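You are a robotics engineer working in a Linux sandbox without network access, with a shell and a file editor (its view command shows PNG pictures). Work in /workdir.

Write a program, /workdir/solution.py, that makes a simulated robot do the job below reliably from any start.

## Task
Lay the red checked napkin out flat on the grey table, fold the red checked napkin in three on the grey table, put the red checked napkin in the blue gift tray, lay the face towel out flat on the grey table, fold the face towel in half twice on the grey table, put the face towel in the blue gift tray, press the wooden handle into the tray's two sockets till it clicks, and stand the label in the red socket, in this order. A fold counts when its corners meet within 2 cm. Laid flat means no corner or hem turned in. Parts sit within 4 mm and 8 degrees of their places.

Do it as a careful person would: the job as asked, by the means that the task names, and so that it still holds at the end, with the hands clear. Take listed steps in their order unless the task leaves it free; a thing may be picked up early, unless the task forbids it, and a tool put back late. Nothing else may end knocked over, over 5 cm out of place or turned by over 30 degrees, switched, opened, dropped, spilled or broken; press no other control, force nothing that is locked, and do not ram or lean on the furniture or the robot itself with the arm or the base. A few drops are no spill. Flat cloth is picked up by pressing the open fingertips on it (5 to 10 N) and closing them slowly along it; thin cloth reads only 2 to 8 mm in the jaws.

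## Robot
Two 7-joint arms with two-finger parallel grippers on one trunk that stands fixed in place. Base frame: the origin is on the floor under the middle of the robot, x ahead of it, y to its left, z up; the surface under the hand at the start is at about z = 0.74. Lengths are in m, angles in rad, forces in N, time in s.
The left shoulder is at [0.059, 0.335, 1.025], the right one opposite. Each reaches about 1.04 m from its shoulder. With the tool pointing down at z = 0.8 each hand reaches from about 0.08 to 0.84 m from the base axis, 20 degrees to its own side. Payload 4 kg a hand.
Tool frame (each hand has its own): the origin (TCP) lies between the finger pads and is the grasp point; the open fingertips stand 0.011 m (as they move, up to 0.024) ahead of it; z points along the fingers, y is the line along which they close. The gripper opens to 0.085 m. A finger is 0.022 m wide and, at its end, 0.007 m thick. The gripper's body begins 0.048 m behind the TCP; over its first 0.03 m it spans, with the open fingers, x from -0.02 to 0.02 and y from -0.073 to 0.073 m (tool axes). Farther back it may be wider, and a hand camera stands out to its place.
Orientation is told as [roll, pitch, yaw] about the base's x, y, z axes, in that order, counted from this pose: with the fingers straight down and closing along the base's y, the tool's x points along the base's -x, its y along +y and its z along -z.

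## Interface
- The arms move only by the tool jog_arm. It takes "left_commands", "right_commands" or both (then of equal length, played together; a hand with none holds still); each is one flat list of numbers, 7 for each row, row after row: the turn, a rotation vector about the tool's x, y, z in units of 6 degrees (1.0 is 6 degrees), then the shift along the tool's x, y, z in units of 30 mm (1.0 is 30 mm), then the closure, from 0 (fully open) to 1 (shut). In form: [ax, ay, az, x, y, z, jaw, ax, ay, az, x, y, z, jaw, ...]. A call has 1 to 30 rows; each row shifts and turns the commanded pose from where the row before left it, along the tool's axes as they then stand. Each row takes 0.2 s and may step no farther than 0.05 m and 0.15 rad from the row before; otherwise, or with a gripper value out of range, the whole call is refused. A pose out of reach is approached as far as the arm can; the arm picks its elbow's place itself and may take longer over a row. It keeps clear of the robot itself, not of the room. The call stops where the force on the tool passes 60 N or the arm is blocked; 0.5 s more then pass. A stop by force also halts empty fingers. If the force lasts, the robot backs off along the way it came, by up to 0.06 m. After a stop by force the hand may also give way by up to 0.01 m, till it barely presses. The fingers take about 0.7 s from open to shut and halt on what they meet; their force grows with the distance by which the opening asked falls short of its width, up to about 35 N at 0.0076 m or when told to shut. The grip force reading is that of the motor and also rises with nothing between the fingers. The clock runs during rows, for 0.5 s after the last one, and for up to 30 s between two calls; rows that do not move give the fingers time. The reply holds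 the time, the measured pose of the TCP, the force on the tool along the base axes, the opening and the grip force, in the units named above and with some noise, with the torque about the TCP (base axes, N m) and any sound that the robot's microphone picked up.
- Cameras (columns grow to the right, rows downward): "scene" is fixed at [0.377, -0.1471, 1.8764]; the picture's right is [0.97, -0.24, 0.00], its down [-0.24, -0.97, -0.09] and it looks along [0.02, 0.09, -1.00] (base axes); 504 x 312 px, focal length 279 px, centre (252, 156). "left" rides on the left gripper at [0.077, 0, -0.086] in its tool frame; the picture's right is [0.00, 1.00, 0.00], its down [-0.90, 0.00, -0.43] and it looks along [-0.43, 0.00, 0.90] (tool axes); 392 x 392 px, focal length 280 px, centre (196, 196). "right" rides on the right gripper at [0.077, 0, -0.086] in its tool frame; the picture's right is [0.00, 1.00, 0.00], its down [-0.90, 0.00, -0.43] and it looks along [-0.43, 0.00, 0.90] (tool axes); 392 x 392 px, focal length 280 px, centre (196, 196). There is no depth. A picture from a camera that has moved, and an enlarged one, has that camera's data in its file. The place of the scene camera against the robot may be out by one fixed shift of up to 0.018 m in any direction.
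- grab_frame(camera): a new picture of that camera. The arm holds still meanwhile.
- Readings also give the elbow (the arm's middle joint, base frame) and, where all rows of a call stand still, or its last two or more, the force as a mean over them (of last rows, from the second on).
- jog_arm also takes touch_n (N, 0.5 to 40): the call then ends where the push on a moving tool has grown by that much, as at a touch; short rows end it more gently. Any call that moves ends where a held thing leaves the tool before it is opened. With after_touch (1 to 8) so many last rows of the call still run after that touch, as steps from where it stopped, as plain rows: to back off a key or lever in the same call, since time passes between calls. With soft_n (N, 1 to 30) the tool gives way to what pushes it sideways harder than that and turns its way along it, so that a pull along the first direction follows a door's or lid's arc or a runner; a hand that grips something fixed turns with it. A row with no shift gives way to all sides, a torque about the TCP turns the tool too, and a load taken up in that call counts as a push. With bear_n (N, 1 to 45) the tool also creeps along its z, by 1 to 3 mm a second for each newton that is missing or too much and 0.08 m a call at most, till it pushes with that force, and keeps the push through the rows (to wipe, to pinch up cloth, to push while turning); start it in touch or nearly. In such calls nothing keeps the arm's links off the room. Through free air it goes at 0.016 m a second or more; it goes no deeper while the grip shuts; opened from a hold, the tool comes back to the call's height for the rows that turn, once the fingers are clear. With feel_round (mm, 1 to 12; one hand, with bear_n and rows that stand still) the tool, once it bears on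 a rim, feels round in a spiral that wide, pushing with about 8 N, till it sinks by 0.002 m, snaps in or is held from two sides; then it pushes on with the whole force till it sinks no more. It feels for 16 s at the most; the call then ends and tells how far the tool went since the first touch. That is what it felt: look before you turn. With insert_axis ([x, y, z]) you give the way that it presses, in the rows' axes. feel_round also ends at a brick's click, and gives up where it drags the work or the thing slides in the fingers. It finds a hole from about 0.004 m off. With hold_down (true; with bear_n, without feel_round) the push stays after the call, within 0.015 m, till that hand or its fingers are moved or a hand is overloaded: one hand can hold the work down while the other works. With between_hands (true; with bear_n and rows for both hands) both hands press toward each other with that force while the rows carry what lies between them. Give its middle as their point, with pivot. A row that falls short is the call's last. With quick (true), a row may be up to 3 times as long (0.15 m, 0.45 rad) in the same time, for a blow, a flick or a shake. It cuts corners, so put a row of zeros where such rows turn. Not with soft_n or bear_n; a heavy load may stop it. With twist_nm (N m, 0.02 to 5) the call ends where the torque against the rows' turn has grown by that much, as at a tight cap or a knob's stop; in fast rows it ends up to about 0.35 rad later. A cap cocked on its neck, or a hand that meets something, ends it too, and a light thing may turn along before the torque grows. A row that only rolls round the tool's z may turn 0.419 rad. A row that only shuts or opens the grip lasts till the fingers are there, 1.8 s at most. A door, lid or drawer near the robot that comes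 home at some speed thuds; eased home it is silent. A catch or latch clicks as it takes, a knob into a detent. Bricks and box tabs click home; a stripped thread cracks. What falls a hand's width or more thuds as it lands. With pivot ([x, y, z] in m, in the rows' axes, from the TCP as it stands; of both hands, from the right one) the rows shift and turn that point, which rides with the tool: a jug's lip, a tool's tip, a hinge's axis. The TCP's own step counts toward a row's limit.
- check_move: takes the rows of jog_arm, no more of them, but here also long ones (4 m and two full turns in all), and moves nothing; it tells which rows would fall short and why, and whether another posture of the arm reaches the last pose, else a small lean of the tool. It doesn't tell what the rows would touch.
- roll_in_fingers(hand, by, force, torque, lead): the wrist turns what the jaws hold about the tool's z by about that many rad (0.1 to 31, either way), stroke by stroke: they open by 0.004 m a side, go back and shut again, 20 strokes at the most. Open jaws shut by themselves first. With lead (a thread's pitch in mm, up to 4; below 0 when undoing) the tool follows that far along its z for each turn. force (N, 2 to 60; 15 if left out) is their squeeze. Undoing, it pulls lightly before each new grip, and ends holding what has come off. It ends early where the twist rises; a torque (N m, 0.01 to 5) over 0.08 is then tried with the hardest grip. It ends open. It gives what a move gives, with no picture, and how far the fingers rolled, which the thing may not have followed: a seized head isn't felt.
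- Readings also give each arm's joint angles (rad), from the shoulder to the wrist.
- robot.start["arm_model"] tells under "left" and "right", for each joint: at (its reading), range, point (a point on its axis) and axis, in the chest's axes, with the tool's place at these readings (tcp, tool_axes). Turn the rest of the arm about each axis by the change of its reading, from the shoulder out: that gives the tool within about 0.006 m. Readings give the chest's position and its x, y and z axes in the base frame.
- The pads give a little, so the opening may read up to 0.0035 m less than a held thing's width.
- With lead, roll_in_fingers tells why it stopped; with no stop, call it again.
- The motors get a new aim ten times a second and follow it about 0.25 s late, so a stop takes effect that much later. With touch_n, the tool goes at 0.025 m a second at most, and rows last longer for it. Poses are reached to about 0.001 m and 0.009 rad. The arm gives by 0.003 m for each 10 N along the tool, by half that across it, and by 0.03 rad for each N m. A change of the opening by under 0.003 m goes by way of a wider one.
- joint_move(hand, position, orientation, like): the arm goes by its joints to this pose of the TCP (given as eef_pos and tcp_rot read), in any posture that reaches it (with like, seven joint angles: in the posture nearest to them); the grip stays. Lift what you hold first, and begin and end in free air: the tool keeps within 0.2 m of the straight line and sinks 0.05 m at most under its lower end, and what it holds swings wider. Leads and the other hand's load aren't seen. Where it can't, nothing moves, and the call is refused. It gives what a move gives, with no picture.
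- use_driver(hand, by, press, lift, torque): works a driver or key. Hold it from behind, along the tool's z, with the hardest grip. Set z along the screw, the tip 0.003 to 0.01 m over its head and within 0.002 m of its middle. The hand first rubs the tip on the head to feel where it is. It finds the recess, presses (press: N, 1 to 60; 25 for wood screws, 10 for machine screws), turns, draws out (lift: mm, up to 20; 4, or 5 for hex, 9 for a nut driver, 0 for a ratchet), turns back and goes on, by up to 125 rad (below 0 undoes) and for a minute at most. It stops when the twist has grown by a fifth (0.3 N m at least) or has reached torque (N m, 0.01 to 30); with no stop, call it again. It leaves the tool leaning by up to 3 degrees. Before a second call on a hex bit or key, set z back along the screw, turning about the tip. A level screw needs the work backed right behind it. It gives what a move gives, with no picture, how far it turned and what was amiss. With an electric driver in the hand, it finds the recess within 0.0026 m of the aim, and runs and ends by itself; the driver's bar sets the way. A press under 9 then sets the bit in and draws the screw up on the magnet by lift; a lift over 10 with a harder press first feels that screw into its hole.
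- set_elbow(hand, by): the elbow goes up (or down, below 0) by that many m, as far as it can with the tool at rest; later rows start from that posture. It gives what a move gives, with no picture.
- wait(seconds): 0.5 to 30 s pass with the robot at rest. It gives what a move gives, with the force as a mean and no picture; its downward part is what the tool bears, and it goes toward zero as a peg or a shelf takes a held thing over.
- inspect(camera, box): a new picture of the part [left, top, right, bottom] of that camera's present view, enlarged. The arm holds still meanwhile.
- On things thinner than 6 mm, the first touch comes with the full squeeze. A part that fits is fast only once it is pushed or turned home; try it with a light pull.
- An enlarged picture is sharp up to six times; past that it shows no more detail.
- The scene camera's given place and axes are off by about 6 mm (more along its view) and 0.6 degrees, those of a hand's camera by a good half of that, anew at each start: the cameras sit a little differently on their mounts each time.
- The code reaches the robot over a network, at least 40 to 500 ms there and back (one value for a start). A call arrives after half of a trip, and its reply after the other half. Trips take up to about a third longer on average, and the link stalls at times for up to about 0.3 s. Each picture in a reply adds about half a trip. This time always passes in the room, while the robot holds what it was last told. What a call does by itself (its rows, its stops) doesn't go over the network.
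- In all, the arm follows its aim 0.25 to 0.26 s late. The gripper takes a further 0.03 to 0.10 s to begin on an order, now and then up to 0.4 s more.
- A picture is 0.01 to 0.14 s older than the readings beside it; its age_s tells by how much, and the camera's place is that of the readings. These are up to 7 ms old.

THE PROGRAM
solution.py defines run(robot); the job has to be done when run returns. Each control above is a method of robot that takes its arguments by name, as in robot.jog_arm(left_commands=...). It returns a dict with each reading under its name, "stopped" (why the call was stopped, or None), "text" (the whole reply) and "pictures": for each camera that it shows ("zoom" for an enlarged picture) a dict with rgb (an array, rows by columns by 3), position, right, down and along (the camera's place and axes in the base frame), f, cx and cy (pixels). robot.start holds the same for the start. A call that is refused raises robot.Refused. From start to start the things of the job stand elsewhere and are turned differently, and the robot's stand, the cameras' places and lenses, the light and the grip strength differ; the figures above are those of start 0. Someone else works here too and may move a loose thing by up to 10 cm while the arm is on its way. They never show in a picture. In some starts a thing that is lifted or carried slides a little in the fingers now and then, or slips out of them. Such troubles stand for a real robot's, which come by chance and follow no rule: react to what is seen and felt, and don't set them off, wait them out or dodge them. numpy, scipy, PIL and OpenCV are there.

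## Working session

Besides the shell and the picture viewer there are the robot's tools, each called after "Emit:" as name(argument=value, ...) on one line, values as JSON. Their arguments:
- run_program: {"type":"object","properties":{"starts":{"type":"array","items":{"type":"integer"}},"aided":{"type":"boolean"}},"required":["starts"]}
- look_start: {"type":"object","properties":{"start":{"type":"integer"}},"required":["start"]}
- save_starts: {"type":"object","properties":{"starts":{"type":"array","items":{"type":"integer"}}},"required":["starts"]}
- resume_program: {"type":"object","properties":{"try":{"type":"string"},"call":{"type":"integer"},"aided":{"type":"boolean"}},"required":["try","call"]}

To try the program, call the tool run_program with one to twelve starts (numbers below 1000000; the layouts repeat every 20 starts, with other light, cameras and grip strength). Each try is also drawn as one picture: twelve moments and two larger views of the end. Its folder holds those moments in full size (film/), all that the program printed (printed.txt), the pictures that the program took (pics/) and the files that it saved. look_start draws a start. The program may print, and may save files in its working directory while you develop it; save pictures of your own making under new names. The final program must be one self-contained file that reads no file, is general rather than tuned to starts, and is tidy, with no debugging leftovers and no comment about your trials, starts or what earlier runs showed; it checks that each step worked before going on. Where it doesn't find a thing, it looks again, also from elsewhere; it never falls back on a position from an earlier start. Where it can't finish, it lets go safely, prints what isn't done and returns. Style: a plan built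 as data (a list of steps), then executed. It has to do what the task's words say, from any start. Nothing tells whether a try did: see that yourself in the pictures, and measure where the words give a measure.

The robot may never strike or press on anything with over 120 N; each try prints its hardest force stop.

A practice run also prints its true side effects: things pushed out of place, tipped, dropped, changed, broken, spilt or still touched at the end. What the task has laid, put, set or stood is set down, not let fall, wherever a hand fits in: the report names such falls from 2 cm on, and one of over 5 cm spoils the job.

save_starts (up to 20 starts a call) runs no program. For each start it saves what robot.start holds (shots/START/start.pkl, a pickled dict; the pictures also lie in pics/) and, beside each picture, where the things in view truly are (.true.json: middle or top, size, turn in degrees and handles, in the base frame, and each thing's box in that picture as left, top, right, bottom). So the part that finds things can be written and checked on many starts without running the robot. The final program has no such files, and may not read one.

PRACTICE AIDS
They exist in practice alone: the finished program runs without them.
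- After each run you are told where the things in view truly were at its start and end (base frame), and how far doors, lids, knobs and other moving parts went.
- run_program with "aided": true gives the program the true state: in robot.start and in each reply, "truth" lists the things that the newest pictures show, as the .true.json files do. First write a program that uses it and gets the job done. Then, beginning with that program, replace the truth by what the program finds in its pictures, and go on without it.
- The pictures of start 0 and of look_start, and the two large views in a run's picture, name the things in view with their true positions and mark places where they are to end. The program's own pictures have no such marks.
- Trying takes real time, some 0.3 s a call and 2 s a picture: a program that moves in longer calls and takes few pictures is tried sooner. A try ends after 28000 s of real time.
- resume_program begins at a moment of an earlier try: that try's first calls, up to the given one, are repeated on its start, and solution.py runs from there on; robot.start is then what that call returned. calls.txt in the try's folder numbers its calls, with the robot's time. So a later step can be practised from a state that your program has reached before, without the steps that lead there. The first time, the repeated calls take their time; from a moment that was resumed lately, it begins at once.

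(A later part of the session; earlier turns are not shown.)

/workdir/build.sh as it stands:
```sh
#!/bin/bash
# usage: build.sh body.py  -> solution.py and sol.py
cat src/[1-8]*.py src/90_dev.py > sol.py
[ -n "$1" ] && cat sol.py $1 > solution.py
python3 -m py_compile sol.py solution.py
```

```bash
cd /workdir && cat src/52_spread.py src/54_fold.py
```

```text
class Spreading(ClothWork):
    """Turns a heap into a flat square, by taking it up at the best corners and hems that show and drawing it out."""

    def shake(self, hands, way):
        if V['shake']:
            self.arms.play({h: [shifted(self.arms.aim[h], *(way * d)) for d in (0.05, -0.05, 0.05, -0.05, 0.05, 0, 0, 0)] for h in hands}, quick=True)

    def lay_by_tip(self, hand, yaw):
        """Lets the cloth hang from this hand, shakes it out and draws it along the table."""
        arms, x, y = self.arms, 0.46, self.lane - 0.125
        here = arms.aim[hand]
        length = self.cloth.side * 1.41 - 0.025
        start = fingertips_at((x, y), TABLE_Z + length + 0.025, yaw)
        arms.move({hand: [shifted(here, dz=np.clip(start[2] - here[2], 0, 0.15)),
                          np.r_[here[:2] * 0.7 + start[:2] * 0.3, start[2], here[3] * 0.7 + yaw * 0.3, 0, 0], start]}, speed=0.18)
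        state(arms, 'hang', [hand])
        if self.holding(hand):
            self.shake([hand], np.array([0.6, 0.8]))
        if self.holding(hand):
            arms.move({hand: [fingertips_at((x, y + length * np.sin(t)), TABLE_Z + 0.014 + (length + 0.01) * (1 - t / QUARTER), yaw)
                              for t in np.linspace(0, QUARTER, 6)[1:]]}, speed=0.14)
        self.at = np.array([x, self.lane + 0.05])
        self.let_go([hand])
        return -LEFT

    def carry(self, stations, **options):
        poses = [side_by_side(np.array(s[0]), *s[1:]) for s in stations]
        return self.arms.move({h: [p[h] for p in poses] for h in HANDS}, **options)

    def lay_by_hem(self, grip, whole_hem):
        """Lifts the cloth by two points of its rim, pulls it taut and draws it out over the table."""
        arms, side = self.arms, self.cloth.side
        left, right = (tips_of(arms.aim[h])[:2] for h in HANDS)
        middle, spacing = (left + right) / 2, np.linalg.norm(left - right)
        turn = nearest_turn(bearing(left - right) - QUARTER, 0)
        twists = np.array([arms.aim[h][3] - turn - SIDE[h] * QUARTER for h in HANDS])
        way = -np.sign(heading(turn + twists[0]) @ grip.bites["left"].inward)
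        centre, top = np.array([0.49, self.lane]), TABLE_Z + side + 0.06
        self.carry([(middle + (centre - middle) * t * t, TABLE_Z + 0.1 + (top - TABLE_Z - 0.1) * min(1, 1.5 * t),
                     turn * (1 - t), spacing, twists * (1 - t)) for t in np.linspace(0, 1, 7)], speed=0.18)
        if not whole_hem and len(self.holders()) == 2:
            self.carry([(centre, top, 0, s) for s in np.linspace(spacing, side * 1.08, 5)[1:]], speed=0.025, touch_n=3)
            log('stretched', spacing, np.linalg.norm(tips_of(arms.measured("left")) - tips_of(arms.measured("right"))))
            spacing = max(spacing, np.linalg.norm(tips_of(arms.measured("left")) - tips_of(arms.measured("right"))) - 0.008)
            if spacing > side * 1.02:
                arms.hold({"right": 0.06})
            else:
                self.carry([(centre, top, 0, spacing)])
                self.shake(HANDS, AHEAD)
        state(arms, 'hang')
        start, end = (0.34, 0.65) if way > 0 else (0.68, 0.36 if whole_hem else 0.385)
        if len(self.holders()) == 2:
            path = [(start + (end - start) * np.sin(t), 0.02 + (side - 0.01) * (1 - t / QUARTER)) for t in np.linspace(0, QUARTER, 6)]
            path = [(start, top - TABLE_Z)] + path + [(end, self.cloth.thickness + 0.005)]
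            self.carry([((x, self.lane), TABLE_Z + z, 0, spacing) for x, z in path], speed=0.13)
            state(arms, 'down')
        held = self.holders()
        if len(held) == 1 and arms.aim[held[0]][2] > TABLE_Z + 0.06:
            arms.move({other(held[0]): self.worker.parked(other(held[0]))}, {other(held[0]): FULL_OPENING})
            return self.lay_by_tip(held[0], 0.0)
        self.at = np.array([0.5, self.lane])
        if len(held) == 2:
            self.press_open(grip, HANDS)
        self.let_go(HANDS)
        return -way * AHEAD

    def choices(self, outline, trail):
        """Ways to take the cloth up, the best first: (worth, bites, whether they hold a whole hem)."""
        side = self.cloth.side

        def hem(corner, k, length):
            inward = left_of(corner.ways[k]) * (1, -1)[k]
            return outline.along_checks(corner.at, corner.ways[k], max(length, 0.02), inward) if self.cloth.checked else 0.85

        corners, found, trust = outline.corners, [], {}
        spread = np.clip((outline.area / side ** 2 - 0.3) / 0.15, 0, 1)
        for c in corners:
            lag = 0.1 if trail is None else (outline.ring @ trail).max() - c.at @ trail
            trust[c] = c.squareness * np.sqrt(hem(c, 0, min(c.lengths[0], 0.045)) * hem(c, 1, min(c.lengths[1], 0.045)))
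            trust[c] = max(trust[c], 0.45) if lag < 0.01 else max(0.85 * trust[c], 0.1)
            sticks_out = (outline.middle - c.at) @ c.inward / side
            worth = 0.1 * trust[c] + 0.04 * sticks_out + 0.1 * max(0, 1 - lag / 0.05)
            found.append((worth * (1 - 0.8 * spread), [Bite(c.at, c.inward)], False))
        for c in corners:
            for k, (run, length) in enumerate(zip(c.runs, c.lengths)):
                if 0.11 < length < side + 0.02:
                    way = unit(run[-1] - c.at)
                    inward = left_of(way) * (1, -1)[k]
                    partner = max([trust[d] for d in corners if np.linalg.norm(d.at - run[-1]) < 0.02], default=0)
                    share = min(length / side, 1)
                    worth = np.sqrt(trust[c] * hem(c, k, length)) * (0.1 + 0.6 * share + 0.5 * partner * share ** 4)
                    found.append((worth, [Bite(c.at + way * d, inward) for d in (0.015, length - 0.015)], share > 0.96))
        for c, d in itertools.combinations(corners, 2):
            span = np.linalg.norm(c.at - d.at) / side
            if 0.42 < span < 1.03:
                found.append(((0.3 + 0.4 * span) * trust[c] * trust[d], [Bite(c.at, c.inward), Bite(d.at, d.inward)], False))
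        return sorted((f for f in found if len(f[1]) == 1 or outline.area > 0.28 * side ** 2), key=lambda f: -f[0])

    def take_up_and_lay(self, outline, trail):
        """One round of unfolding. Tells on which side the cloth then trails."""
        pinch = self.cloth.pinch
        for worth, bites, whole_hem in self.choices(outline, trail):
            grip = self.lifting_grip(bites, pinch) if len(bites) == 2 else self.one_hand_grip(bites[0], pinch)
            if grip is None:
                continue
            log('choice', worth, [np.round(b.at, 3).tolist() for b in bites], whole_hem)
            draw(outline, [b.at + b.inward * d for b in bites for d in (0, 0.02)], 'o')
            if not self.take(grip):
                self.let_go(grip.poses)
                return trail
            if len(bites) == 2:
                return self.lay_by_hem(grip, whole_hem)
            (hand, p), = grip.poses.items()
            return self.lay_by_tip(hand, 0.0 if heading(p[3] + QUARTER) @ bites[0].inward < 0 else SIDE[hand] * np.pi)
        raise StepFailed("no hand can reach the rim of the " + self.cloth.name)

    def slide(self, edge, x):
        """Draws the cloth over the table by fingertips pressed on one hem, which pulls out pleats and tucks."""
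        arms, outward = self.arms, -np.sign(edge.inward[0])
        travel = np.array([x, self.lane]) - edge.middle
        grip = self.steady_grip(edge.bites(0.025), PRESS, travel)
        if grip is None:
            return
        self.come_over(grip)
        self.press_on(grip.poses, PRESS)
        goals = {h: np.array([x, self.lane + SIDE[h] * (edge.length / 2 - 0.022)]) for h in HANDS}
        goals = {h: goals[h] - (outward * AHEAD + b.inward) * (PRESS.margin + PRESS.gap / 2) - b.at for h, b in grip.bites.items()}
        arms.move({h: shifted(arms.aim[h], *goals[h]) for h in HANDS}, speed=0.05, bear_n=PRESS.force)
        state(arms, 'slid')
        arms.move({h: shifted(arms.aim[h], dz=0.12) for h in HANDS})
        self.at = self.at + travel

    def wipe(self, outline, edge):
        """Stretches the cloth where its rim falls short of this edge: one finger holds it while the other wipes outward."""
        beside = min((e for e in outline.edges() if abs(e.way @ edge.way) < 0.5), key=lambda e: np.linalg.norm(e.middle - edge.worst))
        at_corner = (edge.worst - beside.middle) @ beside.inward < 0.02
        rim = outline.ring[np.linalg.norm(outline.ring - edge.worst, axis=1).argmin()]
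        bite = Bite(rim, unit(edge.inward + beside.inward * at_corner))
        grip = self.one_hand_grip(bite, WIPE)
        log('# wipe', rim, edge.fault, at_corner, grip is not None)
        draw(outline, [rim, rim + bite.inward * 0.02], 'o')
        if grip is None:
            return
        self.come_over(grip)
        self.press_on(grip.poses, WIPE)
        self.work_fingers(grip, grip.poses, WIPE.gap + 0.03, bear_n=WIPE.force)
        self.arms.move({h: shifted(self.arms.aim[h], dz=0.12) for h in grip.poses})

    def is_flat(self, outline):
        side = self.cloth.side
        return outline.area > 0.97 * side ** 2 and all(abs(e.length - side) < 0.009 and e.fault < 0.007 for e in outline.edges())

    def spread(self, rounds=9):
        trail, slides, wipes = None, 0, 0
        for _ in range(rounds):
            outline, side = self.look(), self.cloth.side
            if self.is_flat(outline):
                draw(outline, [], 'o')
                return outline
            edges = outline.edges()
            nearly = outline.area > 0.88 * side ** 2 and abs(outline.edge(AHEAD).inward[0]) > 0.85
            short = min(e.length for e in edges) < side - 0.009
            if nearly and (slides == 0 or short and slides < 2):
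                outward = -np.sign(outline.middle[0] - 0.51)
                edge = outline.edge(outward * AHEAD)
                draw(outline, [edge.middle], 'o')
                self.slide(edge, 0.69 if outward > 0 else 0.335)
                slides += 1
            elif nearly and not short and wipes < 4:
                self.wipe(outline, max(edges, key=lambda e: e.fault))
                wipes += 1
            else:
                trail, slides, wipes = self.take_up_and_lay(outline, trail), 0, 0
        raise StepFailed("the %s does not come to lie flat" % self.cloth.name)


RIDGE = 0.018                                 # how high a pinch stands up between the fingers


class Folding(Spreading):
    """Folds a flat cloth and brings it into the tray."""

    def swing(self, outline, edge, pinch, path, thickness=0.0006):
        """Pinches the cloth at both ends of this edge and goes along a path of (way toward the opposite edge, height)."""
        arms, opposite = self.arms, outline.edge(edge.inward)
        grip = self.steady_grip(edge.bites(0.014), pinch, edge.inward * (path[-1][0] - pinch.margin - pinch.gap))
        log('fold', edge.ends, tuple(pinch), grip and np.round(list(grip.poses.values()), 2).tolist())
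        if grip is None:
            return False
        if not self.take(grip, thickness=thickness):
            self.press_open(grip, HANDS)
            self.let_go(HANDS)
            return False
        paths = {}
        for hand, bite in grip.bites.items():
            start, end = (min((b.at for b in e.bites(0.0155)), key=lambda at: abs((at - bite.at) @ edge.way)) for e in (edge, opposite))
            paths[hand] = [fingertips_at(start + (end - start) * s / self.cloth.side, TABLE_Z + z, *grip.poses[hand][3:5]) for s, z in path]
        arms.move(paths, speed=0.08)
        state(arms, 'down')
        arms.hold({h: V.get('open', 0.05) for h in HANDS})
        if V.get('sweep'):
            onward = edge.inward * np.sign(path[-1][0] - path[-2][0])
            arms.move({h: shifted(arms.aim[h], *(onward * V['sweep'])) for h in HANDS}, speed=0.05)
        arms.move({h: shifted(arms.aim[h], dz=0.12) for h in HANDS})
        return True

    def fold_in_half(self, outline, edge, pinch, thickness=0.0006):
        side, level = self.cloth.side, self.cloth.thickness * self.layers * 2
        radius = side / 2 - pinch.margin - pinch.gap
        path = [(side / 2 + V.get('over', -0.002) - radius * np.cos(t), level + max(0.004, 0.7 * radius * np.sin(t))) for t in np.linspace(0, np.pi, 9)[1:]]
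        if self.swing(outline, edge, pinch, path, thickness):
            self.layers *= 2

    def fold_in_three(self, outline, edge, letter):
        third, level = self.cloth.side / 3, 3 * self.cloth.thickness + 0.003
        pinch, drop = Pinch(0.036, third - 0.018, 7, 0), third - RIDGE
        if letter:
            path = [(third + RIDGE, 0.06), (third - 0.015, third + drop + 0.015), (third - 0.016, third + drop + 0.016), (2 * third + 0.004, drop), (third + RIDGE, level)]
        else:
            path = [(2 * third - drop * np.cos(t), level + 0.8 * drop * np.sin(t)) for t in np.linspace(0, np.pi, 9)[1:]]
        if self.swing(outline, edge, pinch, path):
            self.layers = 3

    def strip_into_tray(self, grip, tray):
        """Carries the strip level between the hands, turning it to lie along the tray."""
        arms = self.arms
        tips = {h: tips_of(arms.aim[h])[:2] for h in HANDS}
        middle, half = (tips["left"] + tips["right"]) / 2, (tips["left"] - tips["right"]) / 2
        turn = nearest_turn(tray.angle + np.pi - bearing(half), QUARTER)
        stations = [(0, 0.845)] + [(t, 0.845) for t in np.linspace(0, 1, 6)[1:]] + [(1, 0.743 + 3 * self.cloth.thickness + 0.003)]
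        goal = tray.at(-0.01, 0.015)
        arms.move({h: [fingertips_at(middle + (goal - middle) * t + SIDE[h] * (np.linalg.norm(half) - 0.001) * heading(bearing(half) + turn * t), z,
                                     arms.aim[h][3] + turn * t, arms.aim[h][4] * (1 - t)) for t, z in stations] for h in HANDS}, speed=0.1, spin=0.4)
        state(arms, 'down')
        self.work_fingers(grip, HANDS, grip.pinch.gap)
        arms.move({h: shifted(arms.aim[h], dz=0.15) for h in HANDS})
        self.at = goal

    def square_into_tray(self, grip, tray):
        """Lets the folded cloth hang by its crease and draws it out along the tray."""
        arms, hand = self.arms, "right"
        here, bite = arms.aim[hand], grip.bites[hand]
        drop = self.cloth.side / 2 - grip.pinch.gap - grip.pinch.margin
        side = np.sign(heading(here[3] + QUARTER) @ bite.inward)
        way = -side                           # with the yaw -90 degrees, the inner finger trails
        yaw, level = tray.angle - QUARTER, 0.743 + 0.006 + 4 * self.cloth.thickness
        start = tips_of(here)[:2]
        path = [fingertips_at(start + bite.inward * drop * (1 - np.cos(t)) * 0.7, TABLE_Z + 0.02 + drop * np.sin(t), here[3]) for t in (0.5, 1, 1.57)]
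        path.append(shifted(path[-1], dz=0.075))
        touch = -way * (self.cloth.side / 4 + 0.015)
        path += [fingertips_at(tray.at(touch), TABLE_Z + drop + 0.095, yaw), fingertips_at(tray.at(touch), 0.75 + drop + 0.025, yaw)]
        path += [fingertips_at(tray.at(touch + way * (drop + 0.02) * np.sin(t)), level + (0.775 + drop - level) * (1 - t / QUARTER), yaw) for t in np.linspace(0, QUARTER, 6)[1:]]
        arms.move({hand: path}, speed=0.1, spin=0.5)
        state(arms, 'down', [hand])
        self.work_fingers(grip, [hand], grip.pinch.gap)
        arms.move({hand: shifted(arms.aim[hand], dz=0.15)})
        self.at = tray.middle
```

```bash
cd /workdir && cat src/90_dev.py body.py; echo ------; cat old/body_017.py | head -120; cat mock.py
```

```text
# ---- development helpers
import pickle, time
_T0 = time.time()
def log(*a):
    with open('log.txt', 'a') as f:
        print('%5.0f' % (time.time() - _T0), *[np.round(x, 4).tolist() if isinstance(x, (np.ndarray, float)) else x for x in a], file=f)
def state(A, tag='', hands=HANDS):
    r = A.reading
    for h in hands:
        e = A.measured(h) - A.aim[h]
        log(tag, h, 't', r['time'], 'p', np.round(A.measured(h), 3), 'err', np.round(e * 1000, 1), 'F', r[h + '_ft_force'], 'open', r[h + '_opening'], 'q', np.round(r[h + '_joint angles'], 1), (r['stopped'] or '')[:40], ' '.join(l[:200] for l in r['text'].split('\n') if 'out of reach' in l and l.startswith(h)))
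def truth(r, name):
    t = r.get('truth') or []
    if isinstance(t, dict): t = t['things']
    return [x for x in t if x['name'] == name]
def snap(A, cam, name=None, box=None):
    r = A.note(A.robot.grab_frame(camera=cam) if box is None else A.robot.inspect(camera=cam, box=box))
    p = r['pictures'][cam if box is None else 'zoom']
    if name: pickle.dump((p, {k: v for k, v in r.items() if k != 'pictures'}), open(name + '.pkl', 'wb'))
    return p
LAYOUTS={0: [0.485, 0.245, 1.071, 0.433, -0.154, 1.101], 1: [0.44, 0.134, 1.06, 0.422, -0.183, 1.065], 2: [0.439, 0.138, 1.091, 0.48, -0.256, 1.003], 3: [0.517, 0.169, 1.043, 0.438, -0.141, 1.051], 4: [0.485, 0.246, 1.078, 0.5, -0.212, 1.016], 5: [0.437, 0.143, 1.089, 0.508, -0.193, 1.023], 6: [0.439, 0.137, 1.061, 0.417, -0.194, 1.072], 7: [0.407, 0.213, 1.084, 0.509, -0.19, 1.044], 8: [0.486, 0.243, 1.037, 0.498, -0.218, 1.026], 9: [0.51, 0.185, 1.012, 0.409, -0.21, 1.083], 10: [0.43, 0.163, 1.068, 0.429, -0.166, 1.098], 11: [0.498, 0.218, 1.06, 0.481, -0.253, 1.054], 12: [0.499, 0.214, 0.995, 0.478, -0.259, 1.062], 13: [0.411, 0.207, 1.095, 0.478, -0.259, 1.012], 14: [0.482, 0.252, 0.995, 0.49, -0.236, 1.042], 15: [0.509, 0.19, 1.032, 0.477, -0.261, 1.008], 16: [0.483, 0.25, 1.05, 0.416, -0.195, 1.099], 17: [0.518, 0.164, 1.019, 0.42, -0.187, 1.096], 18: [0.505, 0.201, 1.028, 0.506, -0.198, 1.006], 19: [0.419, 0.189, 1.071, 0.429, -0.167, 1.071]}
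def which(robot):
    v=np.array(robot.start['left_eef_pos']+robot.start['right_eef_pos'])
    return min(LAYOUTS,key=lambda i:np.linalg.norm(v-LAYOUTS[i]))
_N = [0]
def keep_view(view, reading):
    _N[0] += 1
    import copy
    v = dict(view.__dict__); v['rgb'] = v['rgb'].astype(np.uint8)
    pickle.dump((v, {k: x for k, x in reading.items() if k != 'pictures'}), open('v%03d.pkl' % _N[0], 'wb'))
def load_view(f):
    v, r = pickle.load(open(f, 'rb')); o = View.__new__(View); o.__dict__.update(v); o.rgb = o.rgb.astype(np.float32); return o, r
def draw(o, extra=(), name=None):
    m = o.map; im = np.clip(m.rgb, 0, 255).astype(np.uint8).copy()
    c = lambda p: tuple(int(round(v)) for v in m.cell(p)[::-1])
    for p in o.ring[::4]: cv2.circle(im, c(p), 0, (0, 0, 0))
    for k in o.corners:
        col = (0, 160, 0) if k.squareness > 0.5 else (255, 0, 255)
        if k.squareness > 0.3:
            for r in k.runs: cv2.line(im, c(k.at), c(r[-1]), (0, 0, 255), 1)
        cv2.circle(im, c(k.at), 4, col, 1); cv2.putText(im, '%d' % (k.squareness * 100), c(k.at - k.inward * 0.014 + [0.004, -0.008]), 0, 0.4, col, 1)
    for p in extra: cv2.circle(im, c(p), 3, (0, 255, 255), -1)
    if name: cv2.imwrite('%s_%03d.png' % (name, _N[0]), im[..., ::-1])
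    return im

def cached_calibration(W):
    import os
    C = pickle.load(open('/workdir/calib.pkl', 'rb')) if os.path.exists('/workdir/calib.pkl') else {}
    for k, (p, e) in C.items():
        if np.allclose(p, W.robot.start['pictures']['scene']['position'], atol=2e-4):
            W.mount = dict(left=e[0], right=e[1]); log('cached', k); return
    for h in HANDS: W.calibrate(h)
def guarded(f):
    def run(robot):
        try: f(robot)
        except Exception:
            import traceback; t = traceback.format_exc(); log(t); print('CRASH', t.strip().split('\n')[-1][:100])
    return run
def variant():
    import fcntl, json
    with open('/workdir/queue.txt', 'r+') as f:
        fcntl.flock(f, fcntl.LOCK_EX); ls = f.read().strip().split('\n'); f.seek(0); f.truncate(); f.write('\n'.join(ls[1:] or ls))
    v = eval('dict(%s)' % ls[0]); log('variant', v); V.update(v); return v
def resumed(robot, k):
    log('keys', list(robot.start))
    s0 = pickle.load(open('/workdir/shots/%d/start.pkl' % (k % 20), 'rb'))
    for key in s0:
        if key not in robot.start: robot.start[key] = s0[key]
    W = Worker(robot); e = pickle.load(open('/workdir/calib.pkl', 'rb'))[k][1]; W.mount = dict(left=e[0], right=e[1])
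    W.blocks = {'t': Block((0.492, -0.415), 0, 0.37, 0.246, 0.797), 'h': Block((0.76, -0.11), QUARTER, 0.313, 0.05, 0.89)}
    return W

def true_corners(F,o=None,tag='true'):
    t=truth(F.arms.reading,F.cloth.name)
    if not t: return
    C=np.array(t[0]['corners']); out=[]
    if o is not None and o.area>0.8*F.cloth.side**2:
        for p in C:
            e=min(o.edges(),key=lambda e:np.linalg.norm(e.ends[0]-p[:2])); d=p[:2]-e.ends[0]
            out.append('(%.0f %.0f z%.0f)'%(d@e.way*1e3,d@e.inward*1e3,p[2]*1e3-740))
    elif o is not None and F.layers>1:
        e=[o.edge(w) for w in (AHEAD,-AHEAD,LEFT,-LEFT)]
        for p in C: out.append('(%s z%.0f)'%(' '.join('%.0f'%((p[:2]-k.middle)@k.inward*1e3) for k in e),p[2]*1e3-740))
    log(tag,*out,C.tolist(),'top',t[0]['top_z'])
def seen(F):
    o=F.look(); draw(o,[],'o'); return o
def peek(F,hands):
    for h in hands: F.worker.picture(h)
    true_corners(F,None,'#held')
@guarded
def run(robot):
    W=Worker(robot); A=W.arms; k=which(robot)
    cached_calibration(W); push_holder(W)
    tray=Block((0.5,-0.415),0,0.36,0.2,0.797); W.blocks['gift tray']=tray; W.blocks['sockets']=Block((0.5,-0.415),0,0.02,0.246,0.792)
    towel=k<4; F=Folding(W,TOWEL if towel else NAPKIN); F.at=np.array((0.62,0.22) if towel else (0.42,0.22)); c=F.cloth; F.lane=-0.11
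    V['shake']=0 if towel else 1
    try: o=F.spread(8 if towel else 12)
    except StepFailed:
        o=seen(F)
        if o.area<0.92*c.side**2: return log('#gave up')
    if towel:
        F.fold_in_half(o,o.edge(AHEAD if o.middle[0]>0.52 else -AHEAD),c.pinch); o=seen(F)
        V['over']=0.004
        F.fold_in_half(o,o.edge(-LEFT),Pinch(0.045,-0.006,8,(0,0.13)[k%2]),0.0055); o=seen(F)
        e=o.edge(-LEFT); g=F.one_hand_grip(Bite(e.middle,e.inward),Pinch(0.05,-0.008,8,(0.13,0.25)[k//2]),['right'])
        ok=F.take(g,2,0.009); peek(F,['right']); F.square_into_tray(g,tray); seen(F)
    else:
        if k%4>1: V['open']=0.016; V['sweep']=0.025
        F.fold_in_three(o,o.edge(AHEAD),k%2); o=seen(F)
        crease=-AHEAD if k%2 else AHEAD
        ends=lambda o:[Bite(e.middle,e.inward) for e in (o.edge(LEFT),o.edge(-LEFT))]
        tests=[('ends',Pinch(0.045,-0.006,8,0)),('long',Pinch(0.045,-0.006,8,0.08)),('ends',Pinch(0.047,-0.008,12,0.1)),('long',Pinch(0.04,0.007,12,0))]
        i=(k-4)//2
        for name,pinch in (tests[i:]+tests[:i])[:3]:
            if name=='ends':
                b=ends(o); ps=[F.pinch_poses(h,bb,nearest_turn(bearing(bb.inward)+QUARTER,(0 if h=='left' else -np.pi),np.pi),pinch) for h,bb in zip(HANDS,b)]
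                if not all(ps): log('#nogrip',name); continue
                g=Grip(dict(left=ps[0][0],right=ps[1][0]),dict(zip(HANDS,b)),pinch)
            else: g=F.steady_grip(o.edge(crease).bites(0.03),pinch,np.zeros(2))
            if g is None: log('#nogrip',name); continue
            log('#'+name,tuple(pinch)); F.take(g,1); A.move({h:shifted(A.aim[h],dz=0.03) for h in HANDS},speed=0.06); peek(F,HANDS)
            if name=='ends' and min(A.opening(h) for h in HANDS)>0.0035:
                F.strip_into_tray(g,tray); seen(F); break
            A.move({h:shifted(A.aim[h],*(-g.bites[h].inward*0.003),-0.04) for h in HANDS},speed=0.06); F.press_open(g,HANDS); A.move({h:shifted(A.aim[h],dz=0.12) for h in HANDS}); o=seen(F)
------
def set_blocks(W,r):
    for t in r['truth']['things'] if isinstance(r['truth'],dict) else r['truth']:
        if t['name'] in ('trimmings holder','tray handle','label','gift tray','woven caddy'):
            W.blocks[t['name']]=Block(t['centre'],np.radians(t['yaw']),t['size'][0],t['size'][1],t['foot_top_z'][1])
def push_holder(W):
    A=W.arms
    H=truth(W.robot.start,'trimmings holder')[0]; c=np.array(H['centre'][:2]); a=np.radians(H['yaw'])+QUARTER
    goal=np.array([0.765,-0.11])
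    at=lambda c,a,back,z=0.747: fingertips_at(c-heading(a)*(0.031+back),z,a,-0.5,0,FULL_OPENING)
    W.go({'right':[at(c,a,0.02,0.98),at(c,a,0.02)]})
    goal[1]=c[1]+np.clip(goal[1]-c[1],-0.3*(goal[0]-c[0]),0.3*(goal[0]-c[0]))
    A.move({'right':[at(c,a,0),at(goal,0,0)]},speed=0.06,spin=0.2); state(A,'pushed',['right'])
    A.move({'right':[at(goal,0,0.03),at(goal,0,0.08,0.95)]})
    W.blocks['woven caddy']=Block((0.84,0.39),QUARTER,0.22,0.12,0.85); set_blocks(W,W.robot.start)
    W.blocks['trimmings holder']=Block(goal,QUARTER,0.313,0.05,0.765); W.blocks['tray handle']=Block(goal,QUARTER,0.313,0.014,0.892); W.blocks.pop('label')
TESTS=[Pinch(0.035,0.01,7,0),Pinch(0.05,0.012,10,0),Pinch(0.045,-0.006,8,0),Pinch(0.045,-0.006,8,0.13),Pinch(0.045,-0.006,16,0.13),Pinch(0.04,0.01,20,0)]
def probe(F,bite,pinch,hand):
    g=F.one_hand_grip(bite,pinch,[hand]); log('probe',tuple(pinch),V['follow'],g is not None)
    if g is None: return
    F.take(g,1); F.arms.move({hand:shifted(F.arms.aim[hand],dz=0.015)}); state(F.arms,'probed',[hand])
    o=other(hand); F.arms.move({o:camera_over(bite.at,0.9,SIDE[o]*QUARTER,0.7)}); F.worker.picture(o,[116,60,276,220])
    F.arms.move({hand:shifted(F.arms.aim[hand],*(-bite.inward*(0.003+pinch.gap/2*V['follow'])),-0.022),o:shifted(F.arms.aim[o],dz=0.15)},speed=0.12); F.press_open([hand],pinch.gap)
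def seen(F):
    o=F.look(); draw(o,[],'o'); return o
@guarded
def run(robot):
    W=Worker(robot); A=W.arms; k=which(robot); rng=np.random.default_rng(k)
    cached_calibration(W); push_holder(W)
    towel=k<6; F=Folding(W,TOWEL if towel else NAPKIN); F.at=np.array((0.62,0.22) if towel else (0.42,0.22))
    V['shake']=0 if towel else k%2
    def pinch():
        V['steps']=int(rng.choice([3,6])); V['follow']=int(rng.choice([0,1]))
        return Pinch(float(rng.choice([0.021,0.027])),float(rng.choice([0.007,0.011])),float(rng.choice([6,10])),0)
    if not towel: V['pinch']=pinch
    try: o=F.spread(7 if towel else 10)
    except StepFailed:
        o=seen(F)
        if o.area<0.92*F.cloth.side**2: return log('gave up')
    V['steps']=4; V['follow']=1
    modes=[dict(),dict(open=0.02,sweep=0.045),dict(tilt=0.6),dict(z=0.015,open=0.06),dict(tilt=0.6,open=0.02,sweep=0.04)]
    c=F.cloth
    if towel:
        F.fold_over(o.edge(AHEAD),c.side,c.pinch,modes[k%5]); o=seen(F)
        e=o.edge(-AHEAD)
        for i,t in enumerate((0.085,0,-0.085)):
            V['follow']=(k//3+i)%2
            probe(F,Bite(e.middle+LEFT*t,e.inward),TESTS[(k+2*i+(k>2))%6],'left' if t>=0 else 'right')
        o=seen(F); V['follow']=1
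        F.fold_over(o.edge(LEFT),c.side,TESTS[k],dict(modes[k%5],adds=2)); o=seen(F)
    else:
        F.fold_over(o.edge(AHEAD),c.side*2/3,c.pinch,modes[k%5]); o=seen(F); F.layers=1
        F.fold_over(o.edge(-AHEAD),c.side*2/3,c.pinch,dict(modes[(k+2)%5],adds=2)); o=seen(F)
            e=o.edge(LEFT*s); probe(F,Bite(e.middle,e.inward),TESTS[(k+3*i)%6],'left' if s>0 else 'right')
        seen(F)
"""Dry run: replays kinematics only, with stored pictures, to catch coding errors."""
import sys,pickle,numpy as np,os,glob,runpy,json
from scipy.spatial.transform import Rotation as R
class Refused(Exception): pass
D=np.diag([-1.,1,-1])
class Mock:
    Refused=Refused
    def __init__(s,k,views):
        s.start=pickle.load(open(f'/workdir/shots/{k}/start.pkl','rb')); s.r={a:b for a,b in s.start.items() if a!='pictures'}
        T=json.load(open(glob.glob(f'/workdir/shots/{k}/pics/*scene.true.json')[0])); s.start['truth']=s.r['truth']=T
        s.views=views; s.n=0; s.k=0
    def rep(s,**k): return dict(s.r,stopped=None,text='',pictures={},**k)
    def jog_arm(s,**k):
        for h in ('left','right'):
            if h+'_commands' not in k: continue
            rows=np.reshape(k[h+'_commands'],(-1,7)); assert 0<len(rows)<=30
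            p=np.array(s.r[h+'_eef_pos']); M=R.from_euler('xyz',s.r[h+'_tcp_rot']).as_matrix()@D; q=3 if k.get('quick') else 1
            for r in rows:
                assert np.linalg.norm(r[3:6])*.03<=.05*q and np.linalg.norm(r[:3])*.10472<=.15*q and 0<=r[6]<=1,(h,r)
                p=p+M@r[3:6]*.03; M=M@R.from_rotvec(r[:3]*.10472).as_matrix()
            s.r[h+'_eef_pos']=p.tolist(); s.r[h+'_tcp_rot']=R.from_matrix(M@D).as_euler('xyz').tolist(); s.r[h+'_opening']=max(0.002,0.0853*(1-r[6]))
        return s.rep()
    def wait(s,**k): return s.rep()
    def grab_frame(s,camera):
        r=s.rep()
        if camera=='scene': r['pictures']={'scene':s.start['pictures']['scene']}; return r
        s.k+=1; r['pictures']={camera:s.pic()}; return r
    def pic(s):
        v=pickle.load(open(s.views[s.k%len(s.views)],'rb'))[0]
        return dict(rgb=v['rgb'],position=v['eye'],right=v['axes'][:,0],down=v['axes'][:,1],along=v['axes'][:,2],f=v['f'],cx=v['centre'][0]+.5,cy=v['centre'][1]+.5)
    def inspect(s,camera,box):
        r=s.rep(); r['pictures']={'zoom':s.pic()}; return r
views=[os.path.abspath(f) for f in sys.argv[2:]]
os.makedirs('/tmp/mock',exist_ok=True); os.chdir('/tmp/mock'); [os.remove(f) for f in glob.glob('*')]
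runpy.run_path('/workdir/solution.py')['run'](Mock(int(sys.argv[1]),views))
```

```bash
cd /workdir && sed -n 1,14p old/body_017.py >> src/90_dev.py && ./build.sh body.py && python3 mock.py 0 runs/017_start0/v006.pkl; cut -c1-200 /tmp/mock/log.txt | tail -40; for k in 5 6; do python3 mock.py $k runs/017_start11/v018.pkl runs/017_start11/v010.pkl; cut -c1-200 /tmp/mock/log.txt | tail -20; done
```

```text
    1 down left t 0.0 p [0.542, 0.006, 0.776, 1.642, -0.0, -0.0] err [0.1, -0.0, 0.3, -0.0, -0.0, -0.0] F [0.5, -0.2, 0.9] open 0.002 q [-0.1, 0.3, -0.5, 1.4, 0.1, 1.4, 2.8]  
    1 down right t 0.0 p [0.557, -0.238, 0.776, -1.499, -0.0, -0.0] err [0.0, 0.1, 0.3, 0.0, -0.0, -0.0] F [0.2, 0.4, 0.9] open 0.002 q [0.0, 0.3, -0.6, 1.4, 0.2, 1.5, 2.6]  
    2 area 0.0751 len [0.2735, 0.2724, 0.2731, 0.2742] fault [0.0029, 0.004, 0.004, 0.0022] mid [0.4554, -0.1231] True
    2 true (-173 -301 z17) (-70 -306 z6) (40 -132 z13) (-139 -76 z3) [[0.738, 0.332, 0.757], [0.635, 0.331, 0.746], [0.535, 0.151, 0.753], [0.718, 0.106, 0.743]] top 0.801
    2 fold (array([ 0.32864992, -0.26833914]), array([ 0.60053725, -0.25134756])) (0.045, -0.006, 8, 0) [[0.34, -0.25, 0.77, 0.06, 0.0, 0.0], [0.59, -0.24, 0.77, 0.06, 0.0, 0.0]]
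    2 pinch (0.045, -0.006, 8, 0) 0
    2 touch left t 0.0 p [0.342, -0.251, 0.767, 0.062, -0.0, -0.0] err [0.1, -0.0, 0.3, 0.0, 0.0, 0.0] F [0.5, -0.2, 0.9] open 0.045 q [-0.1, 0.3, -0.5, 1.4, 0.1, 1.4, 2.8]  
    2 touch right t 0.0 p [0.586, -0.236, 0.767, 0.062, 0.0, -0.0] err [0.0, 0.1, 0.3, 0.0, 0.0, 0.0] F [0.2, 0.4, 0.9] open 0.045 q [0.0, 0.3, -0.6, 1.4, 0.2, 1.5, 2.6]  
    2 shut left t 0.0 p [0.34, -0.229, 0.767, 0.062, -0.0, -0.0] err [0.1, -0.0, 0.3, 0.0, 0.0, 0.0] F [0.5, -0.2, 0.9] open 0.002 q [-0.1, 0.3, -0.5, 1.4, 0.1, 1.4, 2.8]  
    2 shut right t 0.0 p [0.584, -0.213, 0.767, 0.062, 0.0, -0.0] err [0.0, 0.1, 0.3, 0.0, 0.0, 0.0] F [0.2, 0.4, 0.9] open 0.002 q [0.0, 0.3, -0.6, 1.4, 0.2, 1.5, 2.6]  
    2 lifted left t 0.0 p [0.34, -0.226, 0.779, 0.062, -0.0, -0.0] err [0.1, -0.0, 0.3, 0.0, 0.0, 0.0] F [0.5, -0.2, 0.9] open 0.002 q [-0.1, 0.3, -0.5, 1.4, 0.1, 1.4, 2.8]  
    2 lifted right t 0.0 p [0.584, -0.21, 0.779, 0.062, 0.0, -0.0] err [0.0, 0.1, 0.3, 0.0, 0.0, 0.0] F [0.2, 0.4, 0.9] open 0.002 q [0.0, 0.3, -0.6, 1.4, 0.2, 1.5, 2.6]  
    2 pinch (0.049, -0.006, 8, 0) 1
    2 touch left t 0.0 p [0.341, -0.247, 0.767, 0.062, 0.0, 0.0] err [0.1, -0.0, 0.3, 0.0, 0.0, 0.0] F [0.5, -0.2, 0.9] open 0.049 q [-0.1, 0.3, -0.5, 1.4, 0.1, 1.4, 2.8]  
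    2 touch right t 0.0 p [0.585, -0.232, 0.767, 0.062, 0.0, 0.0] err [0.0, 0.1, 0.3, 0.0, 0.0, 0.0] F [0.2, 0.4, 0.9] open 0.049 q [0.0, 0.3, -0.6, 1.4, 0.2, 1.5, 2.6]  
    2 shut left t 0.0 p [0.34, -0.223, 0.767, 0.062, 0.0, 0.0] err [0.1, -0.0, 0.3, 0.0, 0.0, 0.0] F [0.5, -0.2, 0.9] open 0.002 q [-0.1, 0.3, -0.5, 1.4, 0.1, 1.4, 2.8]  
    2 shut right t 0.0 p [0.584, -0.207, 0.767, 0.062, 0.0, 0.0] err [0.0, 0.1, 0.3, 0.0, 0.0, 0.0] F [0.2, 0.4, 0.9] open 0.002 q [0.0, 0.3, -0.6, 1.4, 0.2, 1.5, 2.6]  
    2 lifted left t 0.0 p [0.34, -0.22, 0.779, 0.062, 0.0, 0.0] err [0.1, -0.0, 0.3, 0.0, 0.0, 0.0] F [0.5, -0.2, 0.9] open 0.002 q [-0.1, 0.3, -0.5, 1.4, 0.1, 1.4, 2.8]  
    2 lifted right t 0.0 p [0.584, -0.204, 0.779, 0.062, 0.0, 0.0] err [0.0, 0.1, 0.3, 0.0, 0.0, 0.0] F [0.2, 0.4, 0.9] open 0.002 q [0.0, 0.3, -0.6, 1.4, 0.2, 1.5, 2.6]  
    2 pinch (0.053000000000000005, -0.006, 8, 0) 2
    2 touch left t 0.0 p [0.341, -0.243, 0.767, 0.062, 0.0, 0.0] err [0.1, -0.0, 0.3, 0.0, 0.0, 0.0] F [0.5, -0.2, 0.9] open 0.053 q [-0.1, 0.3, -0.5, 1.4, 0.1, 1.4, 2.8]  
    2 touch right t 0.0 p [0.585, -0.228, 0.767, 0.062, 0.0, 0.0] err [0.0, 0.1, 0.3, 0.0, 0.0, 0.0] F [0.2, 0.4, 0.9] open 0.053 q [0.0, 0.3, -0.6, 1.4, 0.2, 1.5, 2.6]  
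    2 shut left t 0.0 p [0.34, -0.217, 0.767, 0.062, 0.0, 0.0] err [0.1, -0.0, 0.3, 0.0, 0.0, 0.0] F [0.5, -0.2, 0.9] open 0.002 q [-0.1, 0.3, -0.5, 1.4, 0.1, 1.4, 2.8]  
    2 shut right t 0.0 p [0.583, -0.201, 0.767, 0.062, 0.0, 0.0] err [0.0, 0.1, 0.3, 0.0, 0.0, 0.0] F [0.2, 0.4, 0.9] open 0.002 q [0.0, 0.3, -0.6, 1.4, 0.2, 1.5, 2.6]  
    2 lifted left t 0.0 p [0.339, -0.214, 0.779, 0.062, 0.0, 0.0] err [0.1, -0.0, 0.3, 0.0, 0.0, 0.0] F [0.5, -0.2, 0.9] open 0.002 q [-0.1, 0.3, -0.5, 1.4, 0.1, 1.4, 2.8]  
    2 lifted right t 0.0 p [0.583, -0.198, 0.779, 0.062, 0.0, 0.0] err [0.0, 0.1, 0.3, 0.0, 0.0, 0.0] F [0.2, 0.4, 0.9] open 0.002 q [0.0, 0.3, -0.6, 1.4, 0.2, 1.5, 2.6]  
    2 area 0.0751 len [0.2736, 0.2724, 0.2731, 0.2742] fault [0.0028, 0.0042, 0.0042, 0.0023] mid [0.4554, -0.1231] True
    3 true (-173 -301 z17) (-70 -306 z6) (41 -133 z13) (-139 -77 z3) [[0.738, 0.332, 0.757], [0.635, 0.331, 0.746], [0.535, 0.151, 0.753], [0.718, 0.106, 0.743]] top 0.801
    3 pinch (0.05, -0.008, 8, 0.13) 0
    3 touch right t 0.0 p [0.464, -0.245, 0.762, -3.079, -0.0, -0.13] err [0.0, 0.1, 0.3, 0.0, 0.0, 0.0] F [0.2, 0.4, 0.9] open 0.05 q [0.0, 0.3, -0.6, 1.4, 0.2, 1.5, 2.6]  
    3 shut right t 0.0 p [0.462, -0.221, 0.762, -3.079, -0.0, -0.13] err [0.0, 0.1, 0.3, 0.0, 0.0, 0.0] F [0.2, 0.4, 0.9] open 0.002 q [0.0, 0.3, -0.6, 1.4, 0.2, 1.5, 2.6]  
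    3 lifted right t 0.0 p [0.462, -0.218, 0.774, -3.079, -0.0, -0.13] err [0.0, 0.1, 0.3, 0.0, 0.0, 0.0] F [0.2, 0.4, 0.9] open 0.002 q [0.0, 0.3, -0.6, 1.4, 0.2, 1.5, 2.6]  
    3 pinch (0.054000000000000006, -0.008, 8, 0.13) 1
    3 touch right t 0.0 p [0.463, -0.241, 0.762, -3.079, 0.0, -0.13] err [0.0, 0.1, 0.3, 0.0, 0.0, 0.0] F [0.2, 0.4, 0.9] open 0.054 q [0.0, 0.3, -0.6, 1.4, 0.2, 1.5, 2.6]  
    3 shut right t 0.0 p [0.462, -0.215, 0.762, -3.079, 0.0, -0.13] err [0.0, 0.1, 0.3, 0.0, 0.0, 0.0] F [0.2, 0.4, 0.9] open 0.002 q [0.0, 0.3, -0.6, 1.4, 0.2, 1.5, 2.6]  
    3 lifted right t 0.0 p [0.462, -0.212, 0.774, -3.079, 0.0, -0.13] err [0.0, 0.1, 0.3, 0.0, 0.0, 0.0] F [0.2, 0.4, 0.9] open 0.002 q [0.0, 0.3, -0.6, 1.4, 0.2, 1.5, 2.6]  
    3 #held [[0.738, 0.332, 0.757], [0.635, 0.331, 0.746], [0.535, 0.151, 0.753], [0.718, 0.106, 0.743]] top 0.801
    3 down right t 0.0 p [0.532, -0.415, 0.789, -1.571, -0.0, 0.0] err [0.0, 0.1, 0.3, 0.0, -0.0, 0.0] F [0.2, 0.4, 0.9] open 0.002 q [0.0, 0.3, -0.6, 1.4, 0.2, 1.5, 2.6]  
    3 area 0.0751 len [0.2735, 0.2725, 0.2731, 0.2742] fault [0.0032, 0.0041, 0.0041, 0.0024] mid [0.4554, -0.1231] True
    3 true (-173 -301 z17) (-70 -306 z6) (40 -132 z13) (-139 -76 z3) [[0.738, 0.332, 0.757], [0.635, 0.331, 0.746], [0.535, 0.151, 0.753], [0.718, 0.106, 0.743]] top 0.801
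   10 touch left t 0.0 p [0.328, -0.012, 0.761, 1.62, 0.45, -0.08] err [-0.0, 0.2, 0.0, 0.0, 0.0, 0.0] F [-0.3, 1.0, 0.0] open 0.045 q [0.1, 0.3, -0.5, 1.4, 0.1, 1.5, 2.5]  
   10 touch right t 0.0 p [0.338, -0.222, 0.762, -1.522, -0.15, 0.08] err [-0.1, -0.0, -0.0, 0.0, 0.0, 0.0] F [-0.4, -0.1, -0.1] open 0.045 q [-0.2, 0.5, -0.9, 1.4, 0.4, 1.4, 2.5]  
   10 shut left t 0.0 p [0.35, -0.011, 0.761, 1.62, 0.45, -0.08] err [-0.0, 0.2, 0.0, 0.0, 0.0, 0.0] F [-0.3, 1.0, 0.0] open 0.002 q [0.1, 0.3, -0.5, 1.4, 0.1, 1.5, 2.5]  
   10 shut right t 0.0 p [0.361, -0.221, 0.762, -1.522, -0.15, 0.08] err [-0.1, -0.0, -0.0, 0.0, 0.0, 0.0] F [-0.4, -0.1, -0.1] open 0.002 q [-0.2, 0.5, -0.9, 1.4, 0.4, 1.4, 2.5]  
   10 lifted left t 0.0 p [0.353, -0.011, 0.773, 1.62, 0.45, -0.08] err [-0.0, 0.2, 0.0, 0.0, 0.0, 0.0] F [-0.3, 1.0, 0.0] open 0.002 q [0.1, 0.3, -0.5, 1.4, 0.1, 1.5, 2.5]  
   10 lifted right t 0.0 p [0.364, -0.221, 0.774, -1.522, -0.15, 0.08] err [-0.1, -0.0, -0.0, 0.0, 0.0, 0.0] F [-0.4, -0.1, -0.1] open 0.002 q [-0.2, 0.5, -0.9, 1.4, 0.4, 1.4, 2.5]  
   10 #held [[0.478, 0.29, 0.788], [0.359, 0.258, 0.744], [0.359, 0.17, 0.75], [0.434, 0.151, 0.75]] top 0.815
   10 area 0.0666 len [0.2592, 0.2595, 0.2528, 0.2602] fault [0.0115, 0.0099, 0.0099, 0.0115] mid [0.4467, -0.1187] True
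   10 true (116 -280 z48) (-242 17 z4) (-154 22 z10) (-140 98 z10) [[0.478, 0.29, 0.788], [0.359, 0.258, 0.744], [0.359, 0.17, 0.75], [0.434, 0.151, 0.75]] top 0.815
   10 #ends (0.047, -0.008, 12, 0.1)
   10 pinch (0.047, -0.008, 12, 0.1) 0
   10 touch left t 0.0 p [0.453, -0.002, 0.761, -0.049, -0.0, -0.1] err [-0.0, 0.1, 0.0, 0.0, 0.0, 0.0] F [-0.3, 1.0, 0.0] open 0.047 q [0.1, 0.3, -0.5, 1.4, 0.1, 1.5, 2.5]  
   10 touch right t 0.0 p [0.442, -0.235, 0.761, -3.188, -0.0, -0.1] err [-0.1, -0.0, -0.0, 0.0, 0.0, 0.0] F [-0.4, -0.1, -0.1] open 0.047 q [-0.2, 0.5, -0.9, 1.4, 0.4, 1.4, 2.5]  
   10 shut left t 0.0 p [0.452, -0.026, 0.761, -0.049, -0.0, -0.1] err [-0.0, 0.2, 0.0, 0.0, 0.0, 0.0] F [-0.3, 1.0, 0.0] open 0.002 q [0.1, 0.3, -0.5, 1.4, 0.1, 1.5, 2.5]  
   10 shut right t 0.0 p [0.443, -0.212, 0.761, -3.188, -0.0, -0.1] err [-0.1, -0.0, -0.0, 0.0, 0.0, 0.0] F [-0.4, -0.1, -0.1] open 0.002 q [-0.2, 0.5, -0.9, 1.4, 0.4, 1.4, 2.5]  
   10 lifted left t 0.0 p [0.452, -0.029, 0.773, -0.049, -0.0, -0.1] err [-0.0, 0.2, 0.0, 0.0, 0.0, 0.0] F [-0.3, 1.0, 0.0] open 0.002 q [0.1, 0.3, -0.5, 1.4, 0.1, 1.5, 2.5]  
   10 lifted right t 0.0 p [0.443, -0.209, 0.773, -3.188, -0.0, -0.1] err [-0.1, -0.0, -0.0, 0.0, 0.0, 0.0] F [-0.4, -0.1, -0.1] open 0.002 q [-0.2, 0.5, -0.9, 1.4, 0.4, 1.4, 2.5]  
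   10 #held [[0.478, 0.29, 0.788], [0.359, 0.258, 0.744], [0.359, 0.17, 0.75], [0.434, 0.151, 0.75]] top 0.815
   11 area 0.0673 len [0.264, 0.2614, 0.2552, 0.2549] fault [0.0035, 0.0074, 0.0074, 0.0035] mid [0.4466, -0.1199] True
   11 true (84 -279 z48) (-248 59 z4) (-160 55 z10) (-137 129 z10) [[0.478, 0.29, 0.788], [0.359, 0.258, 0.744], [0.359, 0.17, 0.75], [0.434, 0.151, 0.75]] top 0.815
   10 shut right t 0.0 p [0.481, -0.242, 0.763, -1.494, 0.15, -0.0] err [0.0, -0.0, 0.0, 0.0, 0.0, 0.0] F [0.3, -0.3, 0.0] open 0.002 q [-0.3, 0.3, -0.9, 1.6, 0.2, 1.4, 2.6]  
   10 lifted left t 0.0 p [0.46, -0.01, 0.775, 1.647, -0.0, 0.0] err [-0.0, 0.1, 0.3, 0.0, 0.0, 0.0] F [-0.1, 0.4, 1.0] open 0.002 q [0.2, 0.3, -0.4, 1.5, 0.1, 1.4, 2.5]  
   10 lifted right t 0.0 p [0.478, -0.242, 0.775, -1.494, 0.15, -0.0] err [0.0, -0.0, 0.0, 0.0, 0.0, 0.0] F [0.3, -0.3, 0.0] open 0.002 q [-0.3, 0.3, -0.9, 1.6, 0.2, 1.4, 2.6]  
   10 down left t 0.0 p [0.33, -0.008, 0.773, 1.647, 0.0, -0.0] err [-0.0, 0.1, 0.3, 0.0, 0.0, -0.0] F [-0.1, 0.4, 1.0] open 0.002 q [0.2, 0.3, -0.4, 1.5, 0.1, 1.4, 2.5]  
   10 down right t 0.0 p [0.342, -0.246, 0.774, -1.494, 0.15, 0.0] err [0.0, -0.0, -0.0, 0.0, -0.0, 0.0] F [0.3, -0.3, 0.0] open 0.002 q [-0.3, 0.3, -0.9, 1.6, 0.2, 1.4, 2.6]  
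   11 area 0.0663 len [0.2581, 0.2585, 0.2525, 0.26] fault [0.0115, 0.0092, 0.0092, 0.0115] mid [0.4457, -0.1203] True
   11 true (106 -260 z45) (-248 22 z1) (-150 19 z6) (-143 95 z10) [[0.485, 0.268, 0.785], [0.362, 0.262, 0.741], [0.354, 0.164, 0.746], [0.429, 0.153, 0.75]] top 0.806
   11 #nogrip long
   11 #ends (0.047, -0.008, 12, 0.1)
   11 pinch (0.047, -0.008, 12, 0.1) 0
   11 touch left t 0.0 p [0.452, -0.004, 0.762, -0.05, -0.0, -0.1] err [-0.0, 0.1, 0.3, 0.0, 0.0, 0.0] F [-0.1, 0.4, 1.0] open 0.047 q [0.2, 0.3, -0.4, 1.5, 0.1, 1.4, 2.5]  
   11 touch right t 0.0 p [0.441, -0.236, 0.761, -3.186, 0.0, -0.1] err [0.0, -0.0, 0.0, 0.0, 0.0, 0.0] F [0.3, -0.3, 0.0] open 0.047 q [-0.3, 0.3, -0.9, 1.6, 0.2, 1.4, 2.6]  
   11 shut left t 0.0 p [0.45, -0.028, 0.762, -0.05, -0.0, -0.1] err [-0.0, 0.1, 0.3, 0.0, 0.0, 0.0] F [-0.1, 0.4, 1.0] open 0.002 q [0.2, 0.3, -0.4, 1.5, 0.1, 1.4, 2.5]  
   11 shut right t 0.0 p [0.442, -0.213, 0.761, -3.186, 0.0, -0.1] err [0.0, -0.0, 0.0, 0.0, 0.0, 0.0] F [0.3, -0.3, 0.0] open 0.002 q [-0.3, 0.3, -0.9, 1.6, 0.2, 1.4, 2.6]  
   11 lifted left t 0.0 p [0.45, -0.031, 0.774, -0.05, -0.0, -0.1] err [-0.0, 0.1, 0.3, 0.0, 0.0, 0.0] F [-0.1, 0.4, 1.0] open 0.002 q [0.2, 0.3, -0.4, 1.5, 0.1, 1.4, 2.5]  
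   11 lifted right t 0.0 p [0.442, -0.21, 0.773, -3.186, 0.0, -0.1] err [0.0, -0.0, 0.0, 0.0, 0.0, 0.0] F [0.3, -0.3, 0.0] open 0.002 q [-0.3, 0.3, -0.9, 1.6, 0.2, 1.4, 2.6]  
   11 #held [[0.485, 0.268, 0.785], [0.362, 0.262, 0.741], [0.354, 0.164, 0.746], [0.429, 0.153, 0.75]] top 0.806
   12 area 0.0669 len [0.2638, 0.2605, 0.2541, 0.2541] fault [0.0032, 0.0072, 0.0072, 0.0032] mid [0.4455, -0.1215] True
   12 true (75 -259 z45) (-253 64 z1) (-156 51 z6) (-141 125 z10) [[0.485, 0.268, 0.785], [0.362, 0.262, 0.741], [0.354, 0.164, 0.746], [0.429, 0.153, 0.75]] top 0.806
   12 #nogrip long
```

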